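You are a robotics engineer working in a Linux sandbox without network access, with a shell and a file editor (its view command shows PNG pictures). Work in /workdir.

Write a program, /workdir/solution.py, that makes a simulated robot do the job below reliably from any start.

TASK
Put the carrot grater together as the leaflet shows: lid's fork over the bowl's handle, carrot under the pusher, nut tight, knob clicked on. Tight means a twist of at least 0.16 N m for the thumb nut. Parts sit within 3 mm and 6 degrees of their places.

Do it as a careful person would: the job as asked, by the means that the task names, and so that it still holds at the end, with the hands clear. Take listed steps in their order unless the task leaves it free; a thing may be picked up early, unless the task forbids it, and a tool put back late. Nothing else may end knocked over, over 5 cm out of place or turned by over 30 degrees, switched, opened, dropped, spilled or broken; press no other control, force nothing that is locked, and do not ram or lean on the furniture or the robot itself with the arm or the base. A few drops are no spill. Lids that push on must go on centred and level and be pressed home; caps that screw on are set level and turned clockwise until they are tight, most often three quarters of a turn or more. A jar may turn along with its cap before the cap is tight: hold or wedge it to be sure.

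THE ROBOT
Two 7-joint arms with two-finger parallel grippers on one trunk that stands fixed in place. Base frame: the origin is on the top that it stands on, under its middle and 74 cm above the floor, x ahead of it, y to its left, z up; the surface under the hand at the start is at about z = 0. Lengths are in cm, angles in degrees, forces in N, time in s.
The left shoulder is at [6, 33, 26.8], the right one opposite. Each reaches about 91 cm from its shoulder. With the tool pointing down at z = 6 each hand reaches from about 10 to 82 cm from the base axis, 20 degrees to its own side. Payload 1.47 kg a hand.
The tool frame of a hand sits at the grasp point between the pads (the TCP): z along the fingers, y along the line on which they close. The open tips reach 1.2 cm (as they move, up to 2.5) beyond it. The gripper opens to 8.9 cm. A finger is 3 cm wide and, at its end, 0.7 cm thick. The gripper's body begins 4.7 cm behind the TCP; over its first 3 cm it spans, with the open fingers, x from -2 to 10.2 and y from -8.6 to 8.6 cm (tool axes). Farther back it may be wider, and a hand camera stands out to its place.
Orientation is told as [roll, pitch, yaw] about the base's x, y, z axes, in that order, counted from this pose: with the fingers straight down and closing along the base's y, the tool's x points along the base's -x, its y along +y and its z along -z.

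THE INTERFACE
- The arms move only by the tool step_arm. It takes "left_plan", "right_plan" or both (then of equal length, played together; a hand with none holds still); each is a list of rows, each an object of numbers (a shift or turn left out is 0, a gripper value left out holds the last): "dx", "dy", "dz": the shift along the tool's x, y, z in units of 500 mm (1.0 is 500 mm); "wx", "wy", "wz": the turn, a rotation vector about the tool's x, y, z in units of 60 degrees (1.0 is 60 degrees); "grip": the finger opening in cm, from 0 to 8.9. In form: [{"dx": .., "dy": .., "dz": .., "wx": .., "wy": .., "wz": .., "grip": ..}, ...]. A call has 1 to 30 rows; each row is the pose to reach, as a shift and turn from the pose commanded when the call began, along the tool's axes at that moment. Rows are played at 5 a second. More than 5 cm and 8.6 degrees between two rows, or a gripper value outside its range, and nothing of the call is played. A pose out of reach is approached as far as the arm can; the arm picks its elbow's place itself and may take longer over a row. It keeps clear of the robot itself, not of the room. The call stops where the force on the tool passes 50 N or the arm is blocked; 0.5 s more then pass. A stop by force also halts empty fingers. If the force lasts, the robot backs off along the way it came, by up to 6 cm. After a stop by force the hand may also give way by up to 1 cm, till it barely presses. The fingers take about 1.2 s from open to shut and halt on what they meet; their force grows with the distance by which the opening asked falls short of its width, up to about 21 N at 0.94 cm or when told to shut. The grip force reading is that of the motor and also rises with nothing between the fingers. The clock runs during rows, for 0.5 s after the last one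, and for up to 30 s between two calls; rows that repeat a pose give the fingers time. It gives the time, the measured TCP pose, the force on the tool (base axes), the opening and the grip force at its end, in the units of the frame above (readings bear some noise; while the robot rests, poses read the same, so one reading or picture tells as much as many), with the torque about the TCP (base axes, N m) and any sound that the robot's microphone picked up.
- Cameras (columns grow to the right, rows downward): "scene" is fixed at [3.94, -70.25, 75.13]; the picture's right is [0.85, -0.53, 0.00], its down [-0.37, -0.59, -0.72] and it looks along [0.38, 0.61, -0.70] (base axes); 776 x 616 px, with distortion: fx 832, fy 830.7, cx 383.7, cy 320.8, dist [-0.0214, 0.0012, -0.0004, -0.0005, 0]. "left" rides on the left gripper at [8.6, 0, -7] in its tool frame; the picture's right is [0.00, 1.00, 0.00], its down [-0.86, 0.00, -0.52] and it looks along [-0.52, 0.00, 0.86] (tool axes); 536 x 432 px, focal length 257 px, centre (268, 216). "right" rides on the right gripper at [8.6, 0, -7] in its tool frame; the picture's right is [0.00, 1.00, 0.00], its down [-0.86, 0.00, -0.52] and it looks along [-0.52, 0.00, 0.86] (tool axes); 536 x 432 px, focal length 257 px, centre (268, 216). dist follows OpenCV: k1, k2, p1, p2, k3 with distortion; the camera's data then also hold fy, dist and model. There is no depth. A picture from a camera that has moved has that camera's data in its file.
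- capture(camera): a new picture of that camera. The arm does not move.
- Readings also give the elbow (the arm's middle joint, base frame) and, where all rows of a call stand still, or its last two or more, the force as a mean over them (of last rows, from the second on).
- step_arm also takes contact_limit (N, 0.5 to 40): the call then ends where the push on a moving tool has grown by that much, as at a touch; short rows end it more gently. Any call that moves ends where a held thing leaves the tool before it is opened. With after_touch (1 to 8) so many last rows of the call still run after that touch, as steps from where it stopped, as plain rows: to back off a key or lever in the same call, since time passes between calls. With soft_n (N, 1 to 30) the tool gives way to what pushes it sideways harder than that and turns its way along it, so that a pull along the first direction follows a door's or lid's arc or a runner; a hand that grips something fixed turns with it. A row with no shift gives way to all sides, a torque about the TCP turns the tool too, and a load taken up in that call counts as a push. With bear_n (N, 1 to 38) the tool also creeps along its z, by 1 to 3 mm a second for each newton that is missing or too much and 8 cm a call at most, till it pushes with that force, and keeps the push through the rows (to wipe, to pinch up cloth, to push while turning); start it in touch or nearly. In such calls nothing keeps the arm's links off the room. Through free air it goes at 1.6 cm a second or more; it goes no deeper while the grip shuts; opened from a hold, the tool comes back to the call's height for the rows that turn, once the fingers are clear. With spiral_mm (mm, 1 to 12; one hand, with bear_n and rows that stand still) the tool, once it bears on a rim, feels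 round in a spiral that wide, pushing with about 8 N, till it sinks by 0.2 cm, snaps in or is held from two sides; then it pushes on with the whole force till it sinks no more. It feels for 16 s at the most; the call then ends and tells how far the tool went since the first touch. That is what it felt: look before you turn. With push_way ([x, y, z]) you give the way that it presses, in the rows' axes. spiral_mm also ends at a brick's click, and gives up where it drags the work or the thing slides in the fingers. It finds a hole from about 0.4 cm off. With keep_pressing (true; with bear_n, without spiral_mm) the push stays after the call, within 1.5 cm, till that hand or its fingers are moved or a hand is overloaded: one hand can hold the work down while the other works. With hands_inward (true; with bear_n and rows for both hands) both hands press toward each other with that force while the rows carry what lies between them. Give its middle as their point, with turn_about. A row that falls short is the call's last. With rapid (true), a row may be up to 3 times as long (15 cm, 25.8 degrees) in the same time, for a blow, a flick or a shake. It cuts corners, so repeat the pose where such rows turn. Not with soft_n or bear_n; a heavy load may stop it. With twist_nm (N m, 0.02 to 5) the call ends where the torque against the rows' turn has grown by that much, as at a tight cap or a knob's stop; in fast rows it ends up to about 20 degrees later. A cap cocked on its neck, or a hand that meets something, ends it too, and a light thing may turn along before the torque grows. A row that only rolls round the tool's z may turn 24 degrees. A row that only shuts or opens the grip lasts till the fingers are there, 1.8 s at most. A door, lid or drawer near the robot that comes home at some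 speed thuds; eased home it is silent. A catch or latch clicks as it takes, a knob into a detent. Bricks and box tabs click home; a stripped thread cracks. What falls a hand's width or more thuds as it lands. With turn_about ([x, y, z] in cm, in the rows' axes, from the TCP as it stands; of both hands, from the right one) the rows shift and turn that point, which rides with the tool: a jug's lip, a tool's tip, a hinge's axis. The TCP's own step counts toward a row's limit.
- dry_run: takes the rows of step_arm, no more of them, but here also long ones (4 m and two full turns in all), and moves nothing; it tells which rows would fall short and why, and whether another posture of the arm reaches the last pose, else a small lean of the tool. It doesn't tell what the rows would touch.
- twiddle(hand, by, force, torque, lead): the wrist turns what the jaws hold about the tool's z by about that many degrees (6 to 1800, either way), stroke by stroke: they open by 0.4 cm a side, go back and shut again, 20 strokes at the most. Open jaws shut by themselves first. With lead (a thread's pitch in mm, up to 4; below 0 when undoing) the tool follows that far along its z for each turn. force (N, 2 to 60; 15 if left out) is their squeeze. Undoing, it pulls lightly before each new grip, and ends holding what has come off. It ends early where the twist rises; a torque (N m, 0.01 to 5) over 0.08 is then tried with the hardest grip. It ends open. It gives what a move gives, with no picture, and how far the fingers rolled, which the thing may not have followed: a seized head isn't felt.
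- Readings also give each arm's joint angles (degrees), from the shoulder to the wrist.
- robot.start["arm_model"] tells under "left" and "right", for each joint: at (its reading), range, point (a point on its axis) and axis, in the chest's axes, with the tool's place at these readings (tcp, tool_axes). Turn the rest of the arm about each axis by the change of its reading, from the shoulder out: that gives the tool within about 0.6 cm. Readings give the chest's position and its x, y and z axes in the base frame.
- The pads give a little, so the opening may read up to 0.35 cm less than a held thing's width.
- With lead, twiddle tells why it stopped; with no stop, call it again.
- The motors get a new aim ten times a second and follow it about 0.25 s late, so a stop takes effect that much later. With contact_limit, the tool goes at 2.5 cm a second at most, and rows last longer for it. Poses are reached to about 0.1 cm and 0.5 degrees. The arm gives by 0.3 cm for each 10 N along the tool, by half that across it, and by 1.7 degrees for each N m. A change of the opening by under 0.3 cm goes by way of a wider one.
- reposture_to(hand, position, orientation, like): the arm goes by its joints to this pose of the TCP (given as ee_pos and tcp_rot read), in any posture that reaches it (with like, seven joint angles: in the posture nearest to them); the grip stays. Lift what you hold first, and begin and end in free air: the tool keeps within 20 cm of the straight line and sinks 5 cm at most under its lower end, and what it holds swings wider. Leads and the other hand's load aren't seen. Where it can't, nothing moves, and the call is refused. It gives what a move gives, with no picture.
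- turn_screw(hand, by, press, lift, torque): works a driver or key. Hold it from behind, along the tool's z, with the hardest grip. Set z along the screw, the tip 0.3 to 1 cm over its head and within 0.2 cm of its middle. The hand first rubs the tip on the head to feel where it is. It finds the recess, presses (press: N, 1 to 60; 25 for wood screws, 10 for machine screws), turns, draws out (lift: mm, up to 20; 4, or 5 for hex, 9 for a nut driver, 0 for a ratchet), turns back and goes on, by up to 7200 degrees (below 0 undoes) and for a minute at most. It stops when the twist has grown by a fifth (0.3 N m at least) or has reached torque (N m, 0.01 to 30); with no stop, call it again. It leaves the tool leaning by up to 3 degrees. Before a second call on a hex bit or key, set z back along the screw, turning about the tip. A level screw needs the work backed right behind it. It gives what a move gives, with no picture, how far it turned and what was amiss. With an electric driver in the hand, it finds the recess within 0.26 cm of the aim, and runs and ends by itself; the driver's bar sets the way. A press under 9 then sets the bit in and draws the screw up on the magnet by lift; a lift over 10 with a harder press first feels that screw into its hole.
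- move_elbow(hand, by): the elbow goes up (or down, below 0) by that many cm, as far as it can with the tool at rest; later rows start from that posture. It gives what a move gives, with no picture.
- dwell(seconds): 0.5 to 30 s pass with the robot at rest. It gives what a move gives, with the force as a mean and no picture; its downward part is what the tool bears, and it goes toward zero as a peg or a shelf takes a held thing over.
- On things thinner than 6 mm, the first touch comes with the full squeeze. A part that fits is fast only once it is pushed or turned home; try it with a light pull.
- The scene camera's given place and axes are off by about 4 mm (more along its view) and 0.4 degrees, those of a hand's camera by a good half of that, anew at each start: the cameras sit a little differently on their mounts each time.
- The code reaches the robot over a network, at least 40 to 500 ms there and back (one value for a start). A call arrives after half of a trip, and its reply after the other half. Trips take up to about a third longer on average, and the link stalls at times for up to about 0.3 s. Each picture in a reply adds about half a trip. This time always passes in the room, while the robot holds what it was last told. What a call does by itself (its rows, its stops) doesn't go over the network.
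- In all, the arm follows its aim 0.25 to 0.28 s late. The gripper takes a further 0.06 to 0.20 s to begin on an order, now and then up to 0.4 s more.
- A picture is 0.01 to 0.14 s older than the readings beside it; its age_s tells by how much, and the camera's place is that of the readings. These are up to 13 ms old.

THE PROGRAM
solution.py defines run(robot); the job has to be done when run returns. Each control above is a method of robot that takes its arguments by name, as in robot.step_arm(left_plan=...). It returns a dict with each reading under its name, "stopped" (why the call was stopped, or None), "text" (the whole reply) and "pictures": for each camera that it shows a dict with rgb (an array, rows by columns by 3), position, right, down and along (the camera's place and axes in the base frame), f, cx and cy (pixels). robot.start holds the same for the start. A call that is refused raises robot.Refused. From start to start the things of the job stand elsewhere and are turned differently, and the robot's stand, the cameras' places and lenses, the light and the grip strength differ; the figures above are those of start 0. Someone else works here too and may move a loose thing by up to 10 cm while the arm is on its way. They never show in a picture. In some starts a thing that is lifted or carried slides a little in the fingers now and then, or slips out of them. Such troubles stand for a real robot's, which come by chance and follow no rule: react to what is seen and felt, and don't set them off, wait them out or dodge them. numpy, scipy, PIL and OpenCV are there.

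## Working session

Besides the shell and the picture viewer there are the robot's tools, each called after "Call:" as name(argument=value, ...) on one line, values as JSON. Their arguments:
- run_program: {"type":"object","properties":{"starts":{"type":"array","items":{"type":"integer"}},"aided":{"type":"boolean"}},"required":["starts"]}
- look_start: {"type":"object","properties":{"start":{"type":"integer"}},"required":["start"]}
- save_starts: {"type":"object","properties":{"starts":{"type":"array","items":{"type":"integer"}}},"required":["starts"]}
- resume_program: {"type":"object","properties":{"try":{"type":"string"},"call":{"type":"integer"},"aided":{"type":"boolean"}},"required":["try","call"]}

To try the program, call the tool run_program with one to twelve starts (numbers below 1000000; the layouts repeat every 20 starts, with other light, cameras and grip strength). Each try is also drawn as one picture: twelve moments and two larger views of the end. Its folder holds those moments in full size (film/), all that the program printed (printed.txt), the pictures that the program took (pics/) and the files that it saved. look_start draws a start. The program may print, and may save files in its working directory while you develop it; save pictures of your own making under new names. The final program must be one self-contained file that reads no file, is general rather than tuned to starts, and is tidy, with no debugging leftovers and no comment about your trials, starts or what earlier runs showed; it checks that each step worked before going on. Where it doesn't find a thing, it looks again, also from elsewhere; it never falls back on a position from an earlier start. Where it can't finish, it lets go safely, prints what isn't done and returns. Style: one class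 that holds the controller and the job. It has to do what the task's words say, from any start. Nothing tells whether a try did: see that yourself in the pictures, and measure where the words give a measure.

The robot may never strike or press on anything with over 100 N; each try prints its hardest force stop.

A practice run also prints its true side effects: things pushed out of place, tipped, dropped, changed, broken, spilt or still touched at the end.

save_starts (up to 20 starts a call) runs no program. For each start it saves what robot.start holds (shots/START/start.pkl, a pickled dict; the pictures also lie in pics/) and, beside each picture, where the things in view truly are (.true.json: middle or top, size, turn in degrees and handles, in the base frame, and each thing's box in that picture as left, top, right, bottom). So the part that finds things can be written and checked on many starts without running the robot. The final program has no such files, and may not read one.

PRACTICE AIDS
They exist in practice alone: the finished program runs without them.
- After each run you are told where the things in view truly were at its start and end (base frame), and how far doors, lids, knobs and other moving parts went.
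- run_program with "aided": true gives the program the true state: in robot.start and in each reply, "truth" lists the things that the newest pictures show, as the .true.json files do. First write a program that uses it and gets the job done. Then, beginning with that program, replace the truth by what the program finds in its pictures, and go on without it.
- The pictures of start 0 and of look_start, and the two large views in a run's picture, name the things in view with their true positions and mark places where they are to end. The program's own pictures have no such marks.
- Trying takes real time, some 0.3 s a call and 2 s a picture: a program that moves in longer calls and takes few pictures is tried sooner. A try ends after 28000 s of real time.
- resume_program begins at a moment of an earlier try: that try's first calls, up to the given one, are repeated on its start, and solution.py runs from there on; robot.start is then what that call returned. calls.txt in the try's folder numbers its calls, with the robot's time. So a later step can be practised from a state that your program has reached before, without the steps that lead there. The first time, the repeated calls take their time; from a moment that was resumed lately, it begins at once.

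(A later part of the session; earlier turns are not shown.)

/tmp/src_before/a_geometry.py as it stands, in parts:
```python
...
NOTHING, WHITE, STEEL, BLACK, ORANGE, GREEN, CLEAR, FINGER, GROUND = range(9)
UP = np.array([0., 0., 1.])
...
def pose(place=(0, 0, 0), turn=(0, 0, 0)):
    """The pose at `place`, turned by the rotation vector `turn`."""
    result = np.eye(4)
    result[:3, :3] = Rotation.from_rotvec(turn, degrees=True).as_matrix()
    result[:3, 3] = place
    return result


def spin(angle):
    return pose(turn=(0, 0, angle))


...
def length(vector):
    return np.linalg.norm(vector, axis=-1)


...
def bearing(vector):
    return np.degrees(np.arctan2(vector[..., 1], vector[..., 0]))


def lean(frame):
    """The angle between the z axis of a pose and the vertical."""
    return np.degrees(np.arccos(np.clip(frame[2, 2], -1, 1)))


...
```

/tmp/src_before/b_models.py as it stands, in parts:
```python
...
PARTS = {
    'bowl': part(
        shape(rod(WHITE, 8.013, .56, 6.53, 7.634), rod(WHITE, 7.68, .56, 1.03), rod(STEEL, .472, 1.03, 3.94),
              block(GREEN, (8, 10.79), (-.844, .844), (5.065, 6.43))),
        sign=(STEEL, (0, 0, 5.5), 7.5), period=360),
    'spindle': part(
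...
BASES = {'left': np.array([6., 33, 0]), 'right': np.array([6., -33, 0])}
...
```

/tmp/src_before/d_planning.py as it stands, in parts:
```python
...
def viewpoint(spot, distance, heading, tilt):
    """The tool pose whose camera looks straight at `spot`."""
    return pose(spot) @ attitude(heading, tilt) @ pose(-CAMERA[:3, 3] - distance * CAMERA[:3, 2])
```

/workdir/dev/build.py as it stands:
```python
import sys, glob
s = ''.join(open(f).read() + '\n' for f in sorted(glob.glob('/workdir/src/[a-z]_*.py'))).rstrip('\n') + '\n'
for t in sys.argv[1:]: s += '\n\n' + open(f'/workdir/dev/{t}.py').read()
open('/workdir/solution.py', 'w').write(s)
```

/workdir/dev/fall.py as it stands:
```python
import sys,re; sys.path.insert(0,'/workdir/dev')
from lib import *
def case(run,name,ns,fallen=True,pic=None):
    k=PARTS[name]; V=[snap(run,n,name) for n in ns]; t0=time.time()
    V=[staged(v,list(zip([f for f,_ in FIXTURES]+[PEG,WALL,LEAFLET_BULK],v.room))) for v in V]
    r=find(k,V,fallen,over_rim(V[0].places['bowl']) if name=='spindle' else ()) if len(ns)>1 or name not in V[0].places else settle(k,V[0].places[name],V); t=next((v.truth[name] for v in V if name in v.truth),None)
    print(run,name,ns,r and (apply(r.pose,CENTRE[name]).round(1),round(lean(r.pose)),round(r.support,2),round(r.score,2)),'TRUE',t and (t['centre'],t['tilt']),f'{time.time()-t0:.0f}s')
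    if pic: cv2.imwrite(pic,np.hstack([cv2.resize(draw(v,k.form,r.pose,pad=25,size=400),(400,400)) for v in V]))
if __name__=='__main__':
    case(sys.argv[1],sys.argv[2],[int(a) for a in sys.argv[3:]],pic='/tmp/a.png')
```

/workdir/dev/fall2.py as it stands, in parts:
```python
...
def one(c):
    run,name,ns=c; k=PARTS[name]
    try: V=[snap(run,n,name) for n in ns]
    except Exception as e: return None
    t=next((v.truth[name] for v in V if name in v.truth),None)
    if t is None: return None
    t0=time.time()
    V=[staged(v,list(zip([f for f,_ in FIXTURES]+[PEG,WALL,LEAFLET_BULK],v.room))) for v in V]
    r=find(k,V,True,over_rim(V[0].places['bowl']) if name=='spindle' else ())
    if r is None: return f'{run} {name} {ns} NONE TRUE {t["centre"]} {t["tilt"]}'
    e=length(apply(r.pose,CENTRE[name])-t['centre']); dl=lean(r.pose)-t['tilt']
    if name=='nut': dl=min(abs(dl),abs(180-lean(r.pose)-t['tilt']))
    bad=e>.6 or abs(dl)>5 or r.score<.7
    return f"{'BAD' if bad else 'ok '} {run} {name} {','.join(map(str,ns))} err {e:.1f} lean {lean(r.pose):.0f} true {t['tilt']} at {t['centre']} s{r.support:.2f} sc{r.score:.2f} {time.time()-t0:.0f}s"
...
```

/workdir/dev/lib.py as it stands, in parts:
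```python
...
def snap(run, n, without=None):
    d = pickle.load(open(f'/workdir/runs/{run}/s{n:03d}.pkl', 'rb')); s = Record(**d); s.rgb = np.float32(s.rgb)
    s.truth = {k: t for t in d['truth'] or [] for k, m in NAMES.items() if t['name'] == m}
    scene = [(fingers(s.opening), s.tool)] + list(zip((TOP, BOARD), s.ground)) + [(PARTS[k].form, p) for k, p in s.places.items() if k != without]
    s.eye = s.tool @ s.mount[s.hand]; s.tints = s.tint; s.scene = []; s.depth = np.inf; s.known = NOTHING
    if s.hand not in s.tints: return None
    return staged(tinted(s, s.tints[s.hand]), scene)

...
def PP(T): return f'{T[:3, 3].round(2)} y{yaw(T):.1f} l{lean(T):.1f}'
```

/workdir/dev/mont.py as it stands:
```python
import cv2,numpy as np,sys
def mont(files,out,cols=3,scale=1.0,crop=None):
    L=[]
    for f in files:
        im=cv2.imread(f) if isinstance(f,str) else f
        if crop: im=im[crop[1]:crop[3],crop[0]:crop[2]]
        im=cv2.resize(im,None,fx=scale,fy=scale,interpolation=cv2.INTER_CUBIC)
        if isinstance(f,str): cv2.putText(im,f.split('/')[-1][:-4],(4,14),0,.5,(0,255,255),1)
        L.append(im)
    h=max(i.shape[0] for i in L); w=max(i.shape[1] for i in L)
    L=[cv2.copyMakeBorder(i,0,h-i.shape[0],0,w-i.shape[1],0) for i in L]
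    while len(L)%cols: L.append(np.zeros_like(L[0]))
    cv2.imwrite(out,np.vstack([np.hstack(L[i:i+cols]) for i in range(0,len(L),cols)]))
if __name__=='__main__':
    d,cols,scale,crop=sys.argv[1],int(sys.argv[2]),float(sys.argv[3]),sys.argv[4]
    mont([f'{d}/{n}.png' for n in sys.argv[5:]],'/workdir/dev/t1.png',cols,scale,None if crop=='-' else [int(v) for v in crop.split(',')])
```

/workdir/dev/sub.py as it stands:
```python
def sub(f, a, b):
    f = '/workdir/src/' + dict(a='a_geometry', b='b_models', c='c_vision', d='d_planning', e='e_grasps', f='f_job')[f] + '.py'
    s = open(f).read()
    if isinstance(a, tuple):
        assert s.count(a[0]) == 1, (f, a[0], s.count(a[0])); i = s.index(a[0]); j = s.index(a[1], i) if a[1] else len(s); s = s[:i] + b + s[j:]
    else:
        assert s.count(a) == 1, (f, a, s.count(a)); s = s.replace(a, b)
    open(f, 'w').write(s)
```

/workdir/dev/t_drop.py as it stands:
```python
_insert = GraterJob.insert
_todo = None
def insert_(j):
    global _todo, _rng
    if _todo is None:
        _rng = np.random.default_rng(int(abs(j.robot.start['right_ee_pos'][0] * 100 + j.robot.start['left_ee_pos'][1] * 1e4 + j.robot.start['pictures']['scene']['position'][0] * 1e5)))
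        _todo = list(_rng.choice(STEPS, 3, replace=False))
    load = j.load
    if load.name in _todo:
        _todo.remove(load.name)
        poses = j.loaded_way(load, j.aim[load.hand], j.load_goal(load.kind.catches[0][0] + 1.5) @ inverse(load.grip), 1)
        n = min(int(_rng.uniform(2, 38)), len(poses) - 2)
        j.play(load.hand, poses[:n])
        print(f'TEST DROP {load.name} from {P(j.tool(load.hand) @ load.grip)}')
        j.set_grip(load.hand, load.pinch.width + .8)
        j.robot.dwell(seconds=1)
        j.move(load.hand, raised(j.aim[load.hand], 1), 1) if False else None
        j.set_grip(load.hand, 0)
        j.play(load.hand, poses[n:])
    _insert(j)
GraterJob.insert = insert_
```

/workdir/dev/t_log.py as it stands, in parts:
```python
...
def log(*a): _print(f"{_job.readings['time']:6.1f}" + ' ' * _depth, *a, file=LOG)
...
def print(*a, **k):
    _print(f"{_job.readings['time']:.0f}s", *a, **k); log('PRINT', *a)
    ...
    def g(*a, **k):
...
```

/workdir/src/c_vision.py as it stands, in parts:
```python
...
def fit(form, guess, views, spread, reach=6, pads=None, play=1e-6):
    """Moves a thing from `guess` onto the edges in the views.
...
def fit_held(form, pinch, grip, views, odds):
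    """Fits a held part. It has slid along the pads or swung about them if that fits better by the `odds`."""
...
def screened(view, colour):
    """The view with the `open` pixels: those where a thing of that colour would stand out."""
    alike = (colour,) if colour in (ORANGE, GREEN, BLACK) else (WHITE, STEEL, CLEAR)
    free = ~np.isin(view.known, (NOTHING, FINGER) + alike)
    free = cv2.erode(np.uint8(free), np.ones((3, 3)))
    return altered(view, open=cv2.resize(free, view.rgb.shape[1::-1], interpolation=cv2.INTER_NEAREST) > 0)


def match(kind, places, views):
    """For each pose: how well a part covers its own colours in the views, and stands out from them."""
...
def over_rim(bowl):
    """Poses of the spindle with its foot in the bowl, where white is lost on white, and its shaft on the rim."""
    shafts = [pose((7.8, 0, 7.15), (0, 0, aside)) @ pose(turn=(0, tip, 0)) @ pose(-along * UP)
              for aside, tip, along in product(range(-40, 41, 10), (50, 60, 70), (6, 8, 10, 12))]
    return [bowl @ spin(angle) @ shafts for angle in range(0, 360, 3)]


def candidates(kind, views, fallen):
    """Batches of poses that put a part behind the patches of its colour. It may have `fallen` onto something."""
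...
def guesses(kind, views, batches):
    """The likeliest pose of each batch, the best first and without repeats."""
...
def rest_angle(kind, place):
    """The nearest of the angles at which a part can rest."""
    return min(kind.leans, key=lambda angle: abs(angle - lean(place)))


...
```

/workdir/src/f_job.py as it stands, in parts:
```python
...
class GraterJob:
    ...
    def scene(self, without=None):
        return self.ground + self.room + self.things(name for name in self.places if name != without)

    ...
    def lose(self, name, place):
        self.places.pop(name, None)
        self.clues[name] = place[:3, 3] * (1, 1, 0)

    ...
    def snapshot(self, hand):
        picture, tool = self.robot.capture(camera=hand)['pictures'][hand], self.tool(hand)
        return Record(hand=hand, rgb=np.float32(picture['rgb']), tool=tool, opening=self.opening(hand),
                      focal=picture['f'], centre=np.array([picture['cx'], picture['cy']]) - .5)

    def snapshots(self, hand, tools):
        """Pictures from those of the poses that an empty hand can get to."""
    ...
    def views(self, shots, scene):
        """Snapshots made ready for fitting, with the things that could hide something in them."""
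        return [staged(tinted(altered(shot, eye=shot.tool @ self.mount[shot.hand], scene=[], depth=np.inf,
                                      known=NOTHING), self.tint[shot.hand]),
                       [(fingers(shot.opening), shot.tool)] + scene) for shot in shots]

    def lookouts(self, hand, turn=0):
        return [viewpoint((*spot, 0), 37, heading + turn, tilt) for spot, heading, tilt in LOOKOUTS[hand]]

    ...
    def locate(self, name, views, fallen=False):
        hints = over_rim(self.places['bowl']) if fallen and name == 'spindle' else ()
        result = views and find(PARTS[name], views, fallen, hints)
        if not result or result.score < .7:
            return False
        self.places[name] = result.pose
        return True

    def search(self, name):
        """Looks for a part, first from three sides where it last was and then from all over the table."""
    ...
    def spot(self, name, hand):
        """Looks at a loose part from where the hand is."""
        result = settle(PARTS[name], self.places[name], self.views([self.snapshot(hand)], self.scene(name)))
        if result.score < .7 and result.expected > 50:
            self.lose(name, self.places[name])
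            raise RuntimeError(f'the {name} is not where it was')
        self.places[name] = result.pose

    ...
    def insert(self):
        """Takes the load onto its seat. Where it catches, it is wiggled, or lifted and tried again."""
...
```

```bash
cd /workdir && W=175 dev/lg 038_start87 "#23 " "withdraw" 64
```

```text
 259.4 #23 left [56.21 27.09 23.77] h-73 t-15 TRUE [48.1, 42.2, 0.8] y-21.0 t105
 264.4 #24 left [58.29 29.77 23.65] h-4 t-15 TRUE [48.1, 42.2, 0.8] y-21.0 t105
 269.2 #25 left [56.61 32.66 23.72] h66 t-15 TRUE [48.1, 42.2, 0.8] y-21.0 t105
 269.2 settle <3> = fit([50.2 37.53 0. ] y90.4 l0.0 s0.19 e655 sc0.29) 
 269.2 settle <3> = fit([47.28 34.76 3.12] y82.3 l97.7 s0.42 e572 sc0.80) 
 269.2 settle <3> = fit([47.34 34.88 2.28] y83.5 l97.7 s0.67 e541 sc1.08) 
 269.2 locate spindle <3> True = True 
 269.2 search = True 
 269.2 plan spindle = plan(left [48.52 45.26 1.91] h84 t63 -> [ 39.2 -15.93 12.21] h-90 t-35 spare 2.2 cost 1.6) 
 294.8 travel left [48.52 45.26 6.91] h84 t63 = None J [-27 43 -13 97 46 98 24] elbow z 44.95
 294.8 #26 left [48.55 45.18 6.88] h83 t63 TRUE [48.1, 42.2, 0.8] y-21.0 t105
 294.8 settle <1> = fit([47.4 34.58 2.3 ] y79.8 l98.4 s0.57 e312 sc0.86) 
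 294.8 plan spindle = plan(left [48.47 44.97 1.8 ] h84 t63 -> [ 38.27 -16.52 12.21] h-26 t-35 spare 2.2 cost 0.9) 
 302.3 #27 left [48.49 45.02 1.93] h84 t63 TRUE [48.1, 42.2, 0.8] y-21.0 t105
 305.0 set_grip left 0 = None 1.14 F 27.5
 307.8 #28 left [48.5 44.97 6.82] h84 t63 TRUE [48.2, 42.1, 5.8] y-22.0 t105
 307.8 held fit([-5.13 -0.03 9.12] y176.6 l144.4 s0.52 e168) moved [-0.08 -0.03 -0.04 0.23 -0.45 0.08]
 307.8 > insert 
 332.3 #29 left [ 38.22 -16.5 16.9 ] h-26 t-36 TRUE [39.5, -17.1, 14.3] y-66.0 t6
 332.3 held fit([-5.12 -0.04 9.13] y176.6 l144.6 s0.53 e169) moved [ 0.01 -0. 0.01 0. 0.25 0.02]
 332.3 refit bowl <1> <1> = True fit([ 39.2 -16.96 1.01] y-89.9 l0.0 s0.81 e327)
 339.0 play left <29> = False c2.5 at [ 38.2 -16.47 15.4 ] h-26 t-36 off [ 0. -0. -3.43] F [1.2, -0.8, 0.4] g 1.14 touch H [ 0.03 -0.03 3.19]
 340.5 #30 left [ 38.03 -16.46 16.82] h-26 t-36 TRUE [39.4, -17.1, 14.2] y-66.0 t6
 340.5 held fit([-5.14 -0.03 9.12] y176.6 l144.6 s0.52 e171) moved [-0.02 0. -0.01 0.02 -0. -0.08]
 340.5 refit bowl <1> <1> = True fit([ 39.17 -16.95 1. ] y-89.9 l0.0 s0.83 e331)
 346.8 play left <28> = False c2.5 at [ 38.25 -16.46 15.37] h-26 t-36 off [-0.06 -0.02 -3.4 ] F [-0.6, 0.1, 0.6] g 1.14 touch H [ 0.09 -0.02 3.16]
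 348.2 #31 left [ 38.29 -16.5 16.85] h-26 t-35 TRUE [39.6, -17.1, 14.2] y-66.0 t6
 348.2 held fit([-5.17 -0.07 9.1 ] y177.1 l144.6 s0.55 e179) moved [-0.03 -0.03 -0.02 0.16 -0.06 0.02]
 348.2 refit bowl <1> <1> = True fit([ 39.21 -16.99 1.01] y-90.0 l0.0 s0.80 e324)
 354.6 play left <28> = False c2.5 at [ 38.24 -16.59 15.37] h-26 t-36 off [-0.1 0.11 -3.41] F [0.1, -0.2, 1.4] g 1.14 touch H [ 0.03 -0.06 3.16]
 356.1 #32 left [ 38.14 -16.51 16.82] h-26 t-36 TRUE [39.5, -17.2, 14.2] y-66.0 t6
 356.1 held fit([-5.18 -0.12 9.1 ] y177.7 l144.6 s0.56 e180) moved [-0.01 -0.05 0. 0.13 0.07 0.19]
 356.1 refit bowl <1> <1> = True fit([ 39.2 -16.97 1. ] y-90.0 l0.0 s0.83 e327)
 361.9 play left <28> = False c2.5 at [ 38.2 -16.45 15.39] h-24 t-35 off [ 0.04 -0.11 -3.42] F [0.0, -0.3, -0.6] g 1.14 touch H [-0.05 0.07 3.17]
 363.4 #33 left [ 38.22 -16.58 16.98] h-24 t-35 TRUE [39.5, -17.2, 14.3] y-65.0 t6
 363.4 held fit([-5.19 -0.11 9.09] y177.5 l144.5 s0.58 e171) moved [-0.01 0. -0. -0.07 -0.1 0.01]
 363.4 refit bowl <1> <1> = True fit([ 39.2 -16.98 1. ] y-90.1 l0.0 s0.84 e326)
 369.7 play left <30> = False c2.5 at [ 38.49 -16.7 15.35] h-25 t-35 off [-0.14 0.12 -3.38] F [0.8, -0.2, 0.8] g 1.14 touch H [ 0.21 -0.17 3.13]
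 371.2 #34 left [ 38.34 -16.62 16.85] h-25 t-35 TRUE [39.6, -17.3, 14.2] y-66.0 t6
 371.2 held fit([-5.19 -0.14 9.09] y178.0 l144.6 s0.56 e177) moved [-0. -0.03 -0. 0.11 0.09 0.15]
 371.2 refit bowl <1> <1> = True fit([ 39.2 -16.98 1. ] y-90.1 l0.0 s0.82 e327)
 377.3 play left <28> = False c2.5 at [ 38.24 -16.47 15.4 ] h-27 t-35 off [ 0.03 -0.06 -3.43] F [0.0, 0.1, -0.7] g 1.14 touch H [-0.02 0.06 3.18]
 378.8 #35 left [ 38.27 -16.4 16.99] h-27 t-35 TRUE [39.6, -17.1, 14.3] y-68.0 t6
 378.8 held fit([-5.16 -0.16 9.11] y178.2 l144.8 s0.56 e177) moved [ 0.02 -0.02 0.02 0.03 0.18 0.11]
 378.8 refit bowl <1> <1> = True fit([ 39.16 -16.97 1. ] y-90.1 l0.0 s0.85 e328)
 384.6 play left <26> = False c2.5 at [ 38.32 -16.49 15.4 ] h-25 t-35 off [-0.05 0.06 -3.42] F [-0.5, 1.0, 0.2] g 1.14 touch H [0.13 0.06 3.17]
 386.1 #36 left [ 38.22 -16.44 16.93] h-25 t-35 TRUE [39.5, -17.1, 14.3] y-66.0 t6
 386.1 held fit([-5.19 -0.16 9.1 ] y178.0 l144.6 s0.56 e173) moved [-0.03 0. -0.01 -0.08 -0.21 0.01]
 386.1 refit bowl <1> <1> = True fit([ 39.2 -16.96 1. ] y-90.0 l0.0 s0.84 e328)
 392.5 play left <29> = False c2.5 at [ 38.22 -16.56 15.4 ] h-25 t-36 off [-0.02 -0.08 -3.42] F [-0.3, 0.4, 0.5] g 1.14 touch H [ 0.01 -0.03 3.17]
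 393.9 #37 left [ 38.3 -16.54 16.84] h-25 t-36 TRUE [39.6, -17.2, 14.2] y-66.0 t6
 393.9 held fit([-5.58 -0.21 7.85] y178.8 l141.7 s0.57 e177) moved [-0.38 -0.05 -1.25 0.46 -2.92 -0.32]
 393.9 refit bowl <1> <1> = True fit([ 39.19 -16.97 1. ] y-89.9 l0.0 s0.82 e325)
 398.6 play left <28> = False c2.5 at [ 38.6 -16.75 15.25] h-25 t-38 off [-0.09 0.04 -4.08] F [0.8, -0.6, 1.3] g 1.14 touch H [-0.15 0.05 3.83]
 400.1 #38 left [ 38.55 -16.67 16.81] h-25 t-38 TRUE [40.0, -17.4, 14.2] y-66.0 t4
 400.1 held fit([-5.58 -0.23 7.84] y179.0 l141.5 s0.55 e170) moved [-0. -0.02 -0.01 0.05 -0.13 0.07]
 400.1 refit bowl <1> <1> = True fit([ 39.21 -16.95 1. ] y-90.0 l0.0 s0.82 e311)
 404.9 play left <30> = False c2.5 at [ 38.8 -16.75 15.23] h-22 t-38 off [-0.08 -0.07 -4.07] F [0.5, -0.1, 0.6] g 1.14 touch H [0.04 0.07 3.82]
 406.4 #39 left [ 38.76 -16.81 16.64] h-22 t-38 TRUE [40.2, -17.4, 14.1] y-63.0 t4
 406.4 held fit([-7.51 -0.31 7.13] y-180.0 l130.4 s0.57 e108) moved [ -1.93 -0.07 -0.7 1.01 -11.13 -0.74]
 406.4 refit bowl <1> <1> = True fit([ 39.2 -16.98 1. ] y-90.1 l0.0 s0.82 e314)
 416.1 play left <28> = True c2.5 at [ 38.9 -16.89 11.93] h-25 t-50 off [-0.03 -0.01 -0.03] F [-0.3, -0.4, -0.3] g 1.14 H [ 0.31 -0.09 -0.21]
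 426.8 #40 left [ 39.14 -17.06 22.99] h-60 t-0 TRUE [41.5, -18.4, 9.5] y-67.0 t0
 432.0 #41 left [ 39.09 -17.06 23.12] h15 t0 TRUE [41.5, -18.4, 9.5] y-67.0 t0
```

```bash
cd /workdir && export OMP_NUM_THREADS=1 OPENBLAS_NUM_THREADS=1 && cat > /tmp/ed.py <<'EOF'
import sys; sys.path.insert(0,'/workdir/dev')
from sub import sub
sub('c', ('def over_rim(bowl):', 'def candidates('), '''def in_bowl(bowl):
    """Poses of the spindle with its foot in the bowl, where white is lost on white: leaning on the rim, or standing."""
    leaning = [pose((7.8, 0, 7.15), (0, 0, aside)) @ pose(turn=(0, tip, 0)) @ pose(-along * UP)
               for aside, tip, along in product(range(-40, 41, 10), (50, 60, 70), (6, 8, 10, 12))]
    standing = [pose((radius, 0, 1.03)) for radius in np.arange(1.5, 6, .4)]
    return [bowl @ spin(angle) @ (leaning + standing) for angle in range(0, 360, 3)]


''')
sub('f', 'over_rim(', 'in_bowl(')
sub('c', '''def settle(kind, guess, views):
    """Fits a part near a guess. It rests squarely on something unless it clearly looks tipped."""''',
'''def settle(kind, guess, views, odds):
    """Fits a part near a guess. It rests squarely on something unless it looks tipped by the `odds`."""''')
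sub('c', 'tipped.support > 1.12 * result.support', 'tipped.support > odds * result.support')
sub('c', '''    fits = [settle(kind, place, near) for _, place, near in sorted(trials, key=lambda trial: trial[0])[-3:]]
''', '''    fits = [settle(kind, place, near, 1.05 if fallen else 1.12)
            for _, place, near in sorted(trials, key=lambda trial: trial[0])[-3:]]
''')
sub('f', '''        result = settle(PARTS[name], self.places[name], self.views([self.snapshot(hand)], self.scene(name)))
        if result.score < .7 and result.expected > 50:
            self.lose(name, self.places[name])
''', '''        kind, place = PARTS[name], self.places[name]
        odds = .95 if abs(lean(place) - rest_angle(kind, place)) > 3 else 1.12
        result = settle(kind, place, self.views([self.snapshot(hand)], self.scene(name)), odds)
        if result.score < .7 and result.expected > 50:
            self.lose(name, place)
''')
EOF
python3 /tmp/ed.py; sed -i 's/over_rim/in_bowl/' dev/fall.py dev/fall2.py; sed -i 's/settle(k,V\[0\].places\[name\],V)/settle(k,V[0].places[name],V,1.12)/' dev/fall.py; timeout 570 python3 dev/fall2.py spindle nut pusher | cut -c1-130
```

```text
ok  037_start63 spindle 19,20,21 err 0.1 lean 0 true 0 at [51.4, 31.1, 7.7] s0.57 sc0.94 27s
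BAD 037_start63 pusher 55,56,57 err 16.7 lean 90 true 0 at [55.6, 24.6, 2.2] s0.18 sc0.37 13s
ok  037_start67 nut 70,71,72 err 0.1 lean 4 true 0 at [27.1, -29.2, 1.7] s0.67 sc1.10 82s
ok  037_start74 pusher 51,52,53 err 0.1 lean 0 true 0 at [46.4, 29.3, 3.2] s0.69 sc1.08 5s
ok  037_start78 pusher 55,56,57 err 0.1 lean 83 true 82 at [48.2, 38.0, 1.7] s0.78 sc1.24 40s
ok  038_start81 nut 78,79,80 err 0.1 lean 0 true 0 at [30.5, -8.8, 1.7] s0.68 sc1.08 27s
ok  038_start81 nut 81,82,83 err 0.1 lean 0 true 0 at [30.5, -8.8, 1.7] s0.77 sc1.22 15s
ok  038_start82 pusher 55,56,57 err 0.5 lean 79 true 82 at [50.9, 21.6, 1.8] s0.67 sc1.09 6s
ok  038_start83 spindle 20,21,22 err 0.0 lean 0 true 0 at [45.7, 7.3, 8.7] s0.70 sc1.14 23s
BAD 038_start83 nut 88,89,90 err 0.0 lean 8 true 0 at [12.1, -21.0, 0.7] s0.62 sc1.02 18s
ok  038_start86 pusher 60,61,62 err 0.1 lean 89 true 90 at [52.3, 7.2, 2.5] s0.72 sc1.16 12s
ok  038_start86 nut 83,84,85 err 0.2 lean 1 true 0 at [32.2, -23.4, 1.7] s0.78 sc1.19 8s
BAD 038_start87 spindle 20,21 err 11.5 lean 130 true 105 at [48.1, 42.2, 0.8] s0.41 sc0.73 9s
ok  038_start87 spindle 23,24,25 err 0.1 lean 104 true 105 at [48.1, 42.2, 0.8] s0.75 sc1.17 16s
BAD 038_start87 spindle 43,44,45 err 14.0 lean 101 true 0 at [41.5, -18.4, 9.5] s0.20 sc0.43 14s
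BAD 038_start87 spindle 50,51,52 err 11.3 lean 98 true 0 at [41.5, -18.4, 9.5] s0.21 sc0.35 15s
ok  038_start91 spindle 19,20,21 err 0.1 lean 98 true 98 at [49.2, 42.5, 1.3] s0.81 sc1.26 37s
BAD 038_start91 spindle 25,26,27 err 97.8 lean 48 true 73 at [38.0, 62.3, -70.8] s0.21 sc0.35 61s
ok  038_start98 pusher 55,56,57 err 0.0 lean 0 true 0 at [39.6, 35.8, 2.2] s0.86 sc1.30 70s
ok  038_start98 nut 75,76,77 err 0.1 lean 1 true 0 at [11.7, -17.1, 0.7] s0.50 sc0.86 38s
ok  038_start98 nut 79,80,81 err 0.0 lean 0 true 0 at [4.6, -13.4, 0.7] s0.52 sc0.92 21s
```

```bash
cd /workdir && export OMP_NUM_THREADS=1 OPENBLAS_NUM_THREADS=1 && cat > /tmp/ed.py <<'EOF'
import sys; sys.path.insert(0,'/workdir/dev')
from sub import sub
sub('c', '''def settle(kind, guess, views, odds):
    """Fits a part near a guess. It rests squarely on something unless it looks tipped by the `odds`."""''',
'''def settle(kind, guess, views):
    """Fits a part near a guess. It rests squarely on something unless it clearly looks tipped."""''')
sub('c', '''    if tipped.support > odds * result.support and not sunk:
''', '''    far = np.radians(abs(lean(tipped.pose) - lean(level))) * kind.form.radius > .6
    if tipped.support > (1.04 if far else 1.12) * result.support and not sunk:
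''')
sub('c', '''    fits = [settle(kind, place, near, 1.05 if fallen else 1.12)
            for _, place, near in sorted(trials, key=lambda trial: trial[0])[-3:]]
''', '''    fits = [settle(kind, place, near) for _, place, near in sorted(trials, key=lambda trial: trial[0])[-3:]]
''')
sub('f', '''        kind, place = PARTS[name], self.places[name]
        odds = .95 if abs(lean(place) - rest_angle(kind, place)) > 3 else 1.12
        result = settle(kind, place, self.views([self.snapshot(hand)], self.scene(name)), odds)
        if result.score < .7 and result.expected > 50:
            self.lose(name, place)
''', '''        result = settle(PARTS[name], self.places[name], self.views([self.snapshot(hand)], self.scene(name)))
        if result.score < .7 and result.expected > 50:
            self.lose(name, self.places[name])
''')
EOF
python3 /tmp/ed.py; sed -i 's/V,1.12)/V)/' dev/fall.py; cat > /tmp/t.py <<'EOF'
import sys; sys.path.insert(0,'/workdir/dev')
from lib import *
k=PARTS['spindle']; run='038_start87'
V=[snap(run,n,'spindle') for n in (43,44,45)]
cv2.imwrite('/tmp/a.png',np.hstack([v.rgb[...,::-1].astype('u1') for v in V]))
V=[screened(v,WHITE) for v in V]; b=V[0].places['bowl']
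p=pose((41.5,-18.4,1.8)); print(PP(b), match(k,p[None],V)); r=settle(k,p,V); print(PP(r.pose),r.support,r.score)
print([PP(g) for g in guesses(k,V,in_bowl(b))[:5]])
EOF
python3 /tmp/t.py
```

```text
[ 39.18 -16.96   1.  ] y-90.1 l0.0 [0.222]
[ 41.54 -18.34   1.95] y25.6 l0.0 0.6627122731435219 0.7736555703618817
['[ 41.32 -16.63   6.1 ] y8.9 l70.0', '[ 40.9  -13.29   6.1 ] y-9.1 l70.0', '[ 41.52 -17.7    6.1 ] y15.9 l70.0', '[ 41.45 -20.33   6.1 ] y17.9 l70.0', '[ 41.68 -18.89   6.1 ] y19.9 l70.0']
```

View /tmp/a.png

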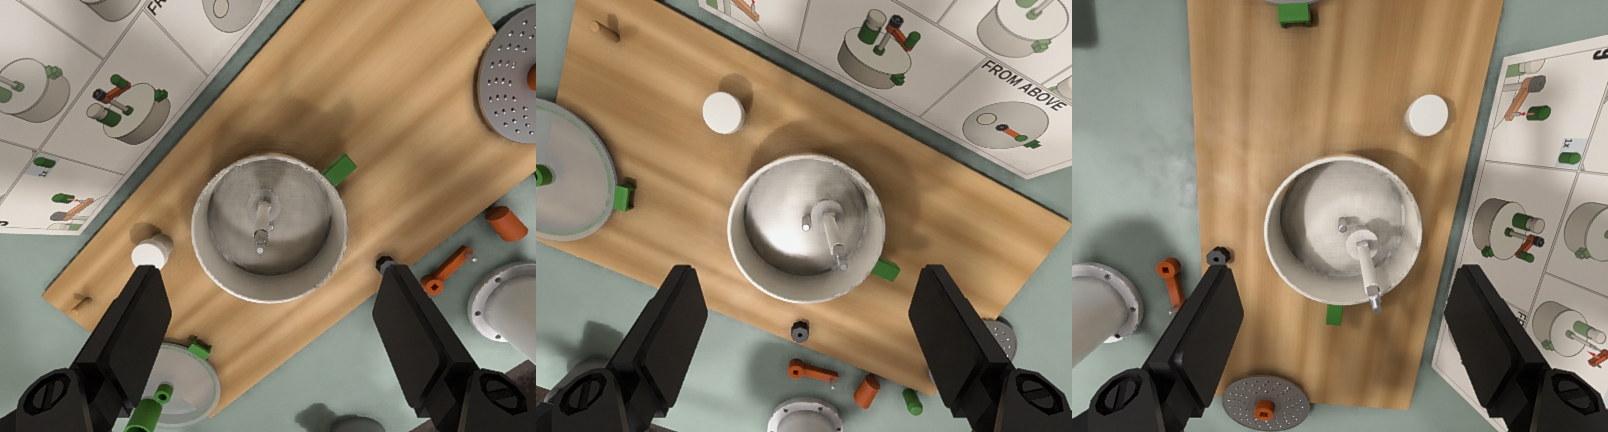

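```bash
cd /workdir && export OMP_NUM_THREADS=1 OPENBLAS_NUM_THREADS=1 && grep -a "#4[6-9]\|#5[3-9]" runs/038_start87/log.txt | cut -c1-110; for n in 46 47 48 49; do python3 dev/fall.py 038_start87 spindle $n; done
```

```text
 483.5    #46 right [38.46 -6.33 26.57] h20 t-31 TRUE [41.5, -18.4, 9.5] y-67.0 t0
 490.4    #47 right [23.29 -6.98 26.09] h30 t-10 TRUE [41.5, -18.4, 9.5] y-67.0 t0
 499.3    #48 right [ 41.33 -34.99  26.42] h0 t-31 TRUE [41.5, -18.4, 9.5] y-67.0 t0
 532.9   #49 right [ 29.75 -36.8   28.88] h77 t65 TRUE [41.5, -18.4, 9.5] y-67.0 t0
 577.8    #53 right [38.62 -6.38 26.56] h20 t-31 TRUE [41.5, -18.4, 9.5] y-67.0 t0
 585.5    #54 right [23.37 -6.85 26.17] h30 t-10 TRUE [41.5, -18.4, 9.5] y-67.0 t0
 593.1    #55 right [ 41.27 -34.97  26.7 ] h0 t-31 TRUE [41.5, -18.4, 9.5] y-67.0 t0
 600.4    #56 right [ 29.97 -45.71  24.46] h-20 t-0 TRUE [41.5, -18.4, 9.5] y-67.0 t0
 612.6    #57 left [44.26 34.97 26.66] h-0 t-31 TRUE [41.5, -18.4, 9.5] y-67.0 t0
 619.6    #58 left [47.22 10.46 26.75] h-40 t-31 TRUE [41.5, -18.4, 9.5] y-67.0 t0
 627.1    #59 left [27.32  5.02 26.16] h-30 t-10 TRUE [41.5, -18.4, 9.5] y-67.0 t0
038_start87 spindle [46] (array([33.3, -8.7,  9.1]), 100, np.float64(0.19), np.float64(0.35)) TRUE ([41.5, -18.4, 9.5], 0) 4s
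038_start87 spindle [47] (array([ 29.8, -17.6,   9.2]), 46, np.float64(0.26), np.float64(0.51)) TRUE ([41.5, -18.4, 9.5], 0) 5s
038_start87 spindle [48] (array([ 26.5, -38.6,  12.2]), 159, np.float64(0.49), np.float64(0.77)) TRUE ([41.5, -18.4, 9.5], 0) 4s
038_start87 spindle [49] (array([ 26.7, -38.5,  12.4]), 160, np.float64(0.16), np.float64(0.16)) TRUE ([41.5, -18.4, 9.5], 0) 0s
```

```bash
cd /workdir && export OMP_NUM_THREADS=1 OPENBLAS_NUM_THREADS=1 && cat > /tmp/t.py <<'EOF'
import sys; sys.path.insert(0,'/workdir/dev')
from lib import *
k=PARTS['spindle']; run='038_start87'
for ns in ((46,),(47,),(48,),(57,),(58,),(59,),(43,44,45)):
    V=[screened(snap(run,n,'spindle'),WHITE) for n in ns]; b=V[0].places['bowl']
    p=pose((41.5,-18.4,2)); r=settle(k,p,V); print(ns,match(k,p[None],V),round(r.support,2),round(r.score,2),[(PP(g),match(k,g[None],V).round(2)) for g in guesses(k,V,in_bowl(b))[:2]])
t0=time.time()
F=[fit(k.form,b@pose((x,y,1.03)),V,(1,1,.1,.01,.01,5),14) for x,y in product(np.arange(-5,5.1,2),repeat=2) if np.hypot(x,y)<6]
print(time.time()-t0,len(F)); print([(PP(r.pose),round(r.support,2)) for r in sorted(F,key=lambda r:-r.support)[:4]])
EOF
python3 /tmp/t.py
```

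```text
(46,) [0.] 0.7 0.7 [('[ 41.54 -15.4    5.15] y4.9 l60.0', array([0.53])), ('[ 41.42 -13.86   4.29] y9.9 l50.0', array([0.51]))]
(47,) [0.] 0.72 0.72 [('[ 35.96 -17.93   4.29] y172.9 l50.0', array([0.52])), ('[ 36.76 -12.56   6.1 ] y-155.1 l70.0', array([0.51]))]
(48,) [0.] 0.71 0.71 [('[ 34.53 -15.06   6.1 ] y-116.1 l70.0', array([0.53])), ('[ 35.54 -18.12   4.29] y-118.1 l50.0', array([0.5]))]
(57,) [0.] 0.0 0.0 []
(58,) [0.] 0.75 0.75 [('[ 41.82 -15.92   5.15] y-7.1 l60.0', array([0.36])), ('[ 41.43 -15.99   6.1 ] y-10.1 l70.0', array([0.35]))]
(59,) [0.] 0.0 0.0 [('[ 38.27 -18.22   4.15] y172.9 l60.0', array([0.52])), ('[ 38.34 -15.66   4.15] y-176.1 l60.0', array([0.5]))]
(43, 44, 45) [0.275] 0.66 0.77 [('[ 41.32 -16.63   6.1 ] y8.9 l70.0', array([0.5])), ('[ 40.9  -13.29   6.1 ] y-9.1 l70.0', array([0.5]))]
8.406807661056519 32
[('[ 41.54 -18.37   1.77] y-79.2 l0.0', np.float64(0.66)), ('[ 40.52 -17.7    1.79] y-96.4 l0.0', np.float64(0.32)), ('[ 42.11 -19.72   2.08] y-87.2 l0.0', np.float64(0.29)), ('[ 40.41 -16.28   2.05] y-93.4 l0.0', np.float64(0.26))]
```

```bash
cd /workdir && python3 - <<'EOF'
import re,glob
import numpy as np
for f in sorted(glob.glob('runs/03[5-8]_start*/log.txt')):
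    prev=None; cur=None
    for l in open(f):
        m=re.search(r'> install (\w+)',l)
        if m: cur=m.group(1)
        m=re.search(r'^ *([\d.]+) +fit_held.*> ([\d.]+) = fit\(.* s([\d.]+) e(\d+)\) moved \[(.*)\]',l)
        if m:
            mv=np.array(m.group(5).split(),float)
            if m.group(2)=='1.05': print(f.split('/')[1],cur,m.group(1),'prev',prev,'now',m.group(3),m.group(4),mv)
            prev=m.group(3)
EOF
```

```text
037_start67 nut 863.5 prev 0.53 now 0.55 177 [-0.01 -0.    0.01  0.03 -0.03  0.03]
037_start67 nut 870.7 prev 0.55 now 0.57 179 [-0.    0.    0.    0.02  0.03  0.11]
037_start67 nut 877.7 prev 0.57 now 0.55 179 [-0.01 -0.    0.01 -0.    0.01 -0.05]
037_start67 nut 885.0 prev 0.55 now 0.55 179 [-0.   -0.    0.   -0.02 -0.02 -0.03]
037_start67 nut 892.0 prev 0.55 now 0.58 179 [-0.    0.    0.   -0.   -0.05  0.  ]
037_start67 nut 899.1 prev 0.58 now 0.54 179 [-0.    0.    0.   -0.02 -0.06  0.05]
037_start67 nut 906.4 prev 0.54 now 0.50 179 [-0.01 -0.   -0.    0.13 -0.51  0.01]
037_start67 nut 913.5 prev 0.50 now 0.52 179 [-0.01 -0.    0.    0.05 -0.38 -0.01]
037_start67 nut 921.1 prev 0.52 now 0.55 179 [-0.01  0.    0.   -0.04 -0.34  0.24]
037_start67 nut 928.1 prev 0.55 now 0.48 169 [ 0.01  0.01 -0.05  0.96 -2.35  4.24]
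037_start67 nut 935.4 prev 0.48 now 0.51 166 [ 0.   -0.   -0.01  0.75 -0.17  3.73]
037_start79 nut 786.1 prev 0.56 now 0.59 177 [ 0.01  0.   -0.01  0.13  0.01 -0.02]
037_start79 nut 793.1 prev 0.59 now 0.57 177 [ 0.01 -0.   -0.01  0.05  0.03 -0.05]
037_start79 nut 800.2 prev 0.57 now 0.58 174 [ 0.    0.   -0.01  0.18  0.04  0.11]
037_start79 nut 807.2 prev 0.58 now 0.56 180 [ 0.   -0.01 -0.    0.06  0.04 -0.17]
038_start83 disc 509.1 prev 0.55 now 0.62 298 [ 0.01 -0.    0.07  1.18 -0.42  1.52]
038_start85 spindle 205.0 prev 0.57 now 0.64 290 [-0.44  0.04  0.64 -0.15  0.46 -0.04]
038_start87 spindle 371.2 prev 0.58 now 0.56 177 [-0.   -0.03 -0.    0.11  0.09  0.15]
038_start87 spindle 378.8 prev 0.56 now 0.56 177 [ 0.02 -0.02  0.02  0.03  0.18  0.11]
038_start87 spindle 386.1 prev 0.56 now 0.56 173 [-0.03  0.   -0.01 -0.08 -0.21  0.01]
038_start87 spindle 393.9 prev 0.56 now 0.57 177 [-0.38 -0.05 -1.25  0.46 -2.92 -0.32]
038_start87 spindle 400.1 prev 0.57 now 0.55 170 [-0.   -0.02 -0.01  0.05 -0.13  0.07]
038_start87 spindle 406.4 prev 0.55 now 0.57 108 [ -1.93  -0.07  -0.7    1.01 -11.13  -0.74]
```

```bash
cd /workdir && export OMP_NUM_THREADS=1 OPENBLAS_NUM_THREADS=1 && cat > /tmp/ed.py <<'EOF'
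import sys; sys.path.insert(0,'/workdir/dev')
from sub import sub
sub('c', ('def in_bowl(bowl):', 'def candidates('), '''def over_rim(bowl):
    """Poses of the spindle with its foot in the bowl, where white is lost on white, and its shaft on the rim."""
    shafts = [pose((7.8, 0, 7.15), (0, 0, aside)) @ pose(turn=(0, tip, 0)) @ pose(-along * UP)
              for aside, tip, along in product(range(-40, 41, 10), (50, 60, 70), (6, 8, 10, 12))]
    return [bowl @ spin(angle) @ shafts for angle in range(0, 360, 3)]


''')
sub('f', 'in_bowl(', 'over_rim(')
sub('f', '1.4 if misses < 5 else 1.05', '1.4 if misses < 5 else 1.09')
sub('f', ('    def search(self, name):', '    def spot('), '''    def search(self, name):
        """Looks for a part where it last was, and then from all over the table."""
        def found(shots):
            return self.locate(name, self.views(shots, self.scene()), name != 'bowl')

        def circle(spot):
            side = min(self.tint, key=lambda hand: length(spot - BASES[hand]) + 15 * (hand in self.parked))
            return self.snapshots(side, [viewpoint(spot, 34, bearing(spot - BASES[side]) + roll, -15)
                                         for roll in (-70, 0, 70)])

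        if name in self.clues and found(circle(self.clues[name])):
            return True
        for turn, hand in product((0, 40, -40), self.tint):
            for tool in self.lookouts(hand, turn):
                glimpse = self.snapshots(hand, [tool])
                if found(glimpse):
                    self.lose(name, self.places[name])
                    if found(glimpse + circle(self.clues[name])):
                        return True
        return False

''')
sub('f', '''            except (RuntimeError, self.robot.Refused) as trouble:''', '''            except (RuntimeError, ValueError, self.robot.Refused) as trouble:''')
EOF
python3 /tmp/ed.py; sed -i 's/in_bowl/over_rim/' dev/fall.py dev/fall2.py; W=150 dev/lg 037_start67 "> install nut" "> tighten" 300 | grep -v "refit\|#" | cut -c1-150 | head -50
```

```text
 722.3 > install nut
 722.3 > pick nut
 722.3 plan nut = plan(right [ 24. -23.24 4.03] h70 t15 -> [ 39.26 -16.56 19.63] h75 t15 spare 2.2 cost 0.9) 
 741.2 settle <1> = fit([ 24.27 -23.72 0.99] y58.9 l0.0 s0.03 e175 sc0.03) 
 741.2 PRINT Trouble: the nut is not where it was.
 741.2 > install nut
 741.2 > pick nut
 741.2 > search nut
 751.3 travel right [ 26.11 -25.47 23.67] h-42 t-15 = None J [-126 63 167 160 -26 83 94] elbow z 44.92
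 758.5 travel right [ 26.52 -22.1 23.67] h28 t-15 = None J [-139 70 170 166 -12 69 11] elbow z 41.87
 764.3 travel right [ 23.5 -20.56 23.67] h98 t-15 = None J [-151 62 173 162 8 76 -74] elbow z 44.99
 764.3 settle <3> = fit([ 27.08 -29.21 1. ] y109.8 l0.0 s0.63 e213 sc1.07) 
 764.3 settle <3> = fit([ 27.08 -29.21 1. ] y19.7 l0.0 s0.63 e213 sc1.07) 
 764.3 settle <3> = fit([ 27.08 -29.21 1. ] y109.7 l0.0 s0.63 e213 sc1.07) 
 764.3 locate nut <3> True = True 
 764.3 search = True 
 764.3 plan nut = plan(right [ 27.34 -29.26 4.04] h-10 t15 -> [ 39.26 -16.56 19.63] h75 t15 spare 2.2 cost 0.9) 
 804.2 settle <1> = fit([ 27.1 -29.19 0.98] y109.4 l0.0 s0.61 e174 sc0.95) 
 804.2 plan nut = plan(right [ 27.36 -29.24 4.02] h-11 t15 -> [ 39.26 -16.56 19.63] h75 t15 spare 2.2 cost 0.2) 
 813.6 set_grip right 0 = None 2.52 F 27.7
 816.3 held fit([0.42 0.01 3.02] y-59.6 l165.2 s0.62 e187) moved [-0. 0.01 -0.01 -0.12 -0.05 -0.06]
 816.3 > insert 
 827.0 held fit([ 0.42 -0.01 3.03] y-59.9 l165.0 s0.53 e177) moved [-0.01 -0.02 0.01 0.02 0.21 -0.17]
 832.4 play right <21> = False c2.5 at [ 39.49 -16.32 20.23] h75 t15 off [-0.12 -0.07 -0.85] F [-0.7, 0.0, 0.7] g 2.45 touch H [0.12 0.07 0.6 ]
 835.2 ease = None H [ 0.06 -0.01 0.94] F [0.5, 0.2, 0.1] bias [0. 0. 0.] 
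 835.2 held fit([ 0.4 -0.01 3.04] y-59.9 l164.9 s0.55 e179) moved [-0.01 -0. 0.01 -0. 0.08 -0.07]
 839.2 play right <15> = False c2.5 at [ 39.41 -16.22 20.2 ] h75 t15 off [-0.06 -0.02 -0.82] F [0.0, 0.3, 1.0] g 2.45 touch H [0.04 0.01 0.57]
 842.0 ease = None H [0.04 0.01 0.96] F [0.8, -0.9, -0.4] bias [ 0.09 -0.1 0. ] 
 842.0 held fit([ 0.39 -0.01 3.06] y-60.5 l164.9 s0.53 e179) moved [-0.01 -0. 0.01 0.06 0.02 -0.11]
 846.2 play right <15> = False c2.5 at [ 39.48 -16.38 20.21] h75 t15 off [-0.01 -0. -0.82] F [0.9, 0.0, 0.1] g 2.45 touch H [ 0.08 -0.22 0.57]
 848.9 ease = None H [ 0.02 -0.17 1.02] F [0.5, -0.6, -0.6] bias [ 0.09 -0.1 0. ] 
 848.9 held fit([ 0.39 -0.02 3.07] y-61.0 l164.9 s0.55 e177) moved [-0.01 -0. 0.01 0.06 0.05 -0.09]
 853.5 play right <16> = False c2.5 at [ 39.46 -16.17 20.21] h76 t15 off [ 0.02 0.02 -0.82] F [-0.5, 0.5, 1.1] g 2.45 touch H [ 0.08 -0.13 0.57]
 856.3 ease = None H [ 0.1 -0.18 1.03] F [-0.4, 0.2, -0.3] bias [ 0.09 -0.1 0. ] 
 856.3 held fit([ 0.38 -0.02 3.08] y-61.0 l164.9 s0.53 e177) moved [-0.01 -0. 0.01 0. -0.04 0. ]
 860.8 play right <16> = False c2.5 at [ 39.57 -16.02 20.2 ] h75 t15 off [-0.06 -0.02 -0.8 ] F [0.3, 0.0, 0.6] g 2.45 touch H [0.18 0.04 0.55]
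 863.5 ease = None H [ 0.11 -0.02 0.94] F [0.3, -0.8, -0.4] bias [ 0.09 -0.1 0. ] 
 863.5 held fit([ 0.37 -0.02 3.08] y-61.2 l164.9 s0.55 e177) moved [-0.01 -0. 0.01 0.03 -0.03 0.03]
 867.9 play right <15> = False c2.5 at [ 39.58 -16.2 20.22] h73 t15 off [-0.08 0.01 -0.81] F [0.2, -0.1, -0.2] g 2.45 touch H [ 0.16 -0.1 0.56]
 870.7 ease = None H [ 0.15 -0.1 0.95] F [0.8, -0.1, -0.4] bias [ 0.09 -0.1 0. ] 
 870.7 held fit([ 0.37 -0.01 3.08] y-61.3 l164.9 s0.57 e179) moved [-0. 0. 0. 0.02 0.03 0.11]
 875.0 play right <15> = False c2.5 at [ 39.38 -16.03 20.19] h75 t15 off [ 0.04 -0.05 -0.78] F [0.3, 0.2, 0.8] g 2.45 touch H [-0.08 -0.02 0.53]
 877.7 ease = None H [-0.05 -0.01 0.94] F [0.4, -0.3, 1.3] bias [ 0.09 -0.1 0. ] 
 877.7 held fit([ 0.36 -0.02 3.09] y-61.3 l164.9 s0.55 e179) moved [-0.01 -0. 0.01 -0. 0.01 -0.05]
 882.3 play right <15> = False c2.5 at [ 39.71 -16.18 20.19] h75 t15 off [-0.09 0.03 -0.78] F [-0.7, -0.2, 1.1] g 2.45 touch H [ 0.28 -0.17 0.53]
 885.0 ease = None H [ 0.24 -0.17 0.94] F [0.5, 0.0, -1.1] bias [ 0.09 -0.1 0. ] 
 885.0 held fit([ 0.36 -0.02 3.09] y-61.2 l164.9 s0.55 e179) moved [-0. -0. 0. -0.02 -0.02 -0.03]
 889.2 play right <15> = False c2.5 at [ 39.51 -16.44 20.2 ] h75 t15 off [-0.05 0.05 -0.78] F [0.5, -0.2, 0.6] g 2.45 touch H [ 0.07 -0.39 0.54]
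 892.0 ease = None H [ 0.05 -0.4 0.94] F [-0.5, -0.2, 0.0] bias [ 0.09 -0.1 0. ] 
 892.0 held fit([ 0.36 -0.02 3.1 ] y-61.2 l164.9 s0.58 e179) moved [-0. 0. 0. -0. -0.05 0. ]
```

```bash
cd /workdir && sed -i 's/_rng.choice(STEPS, 3, replace=False)/_rng.choice(STEPS, 3, replace=False, p=np.array([2, 1, 1, 1, 1, 4, 2, 2]) \/ 14)/; s/_rng.uniform(2, 38)/_rng.uniform(2, 24)/' dev/t_drop.py && python3 dev/build.py t_log t_drop && python3 -c "import solution"
```

```text
(no output)
```

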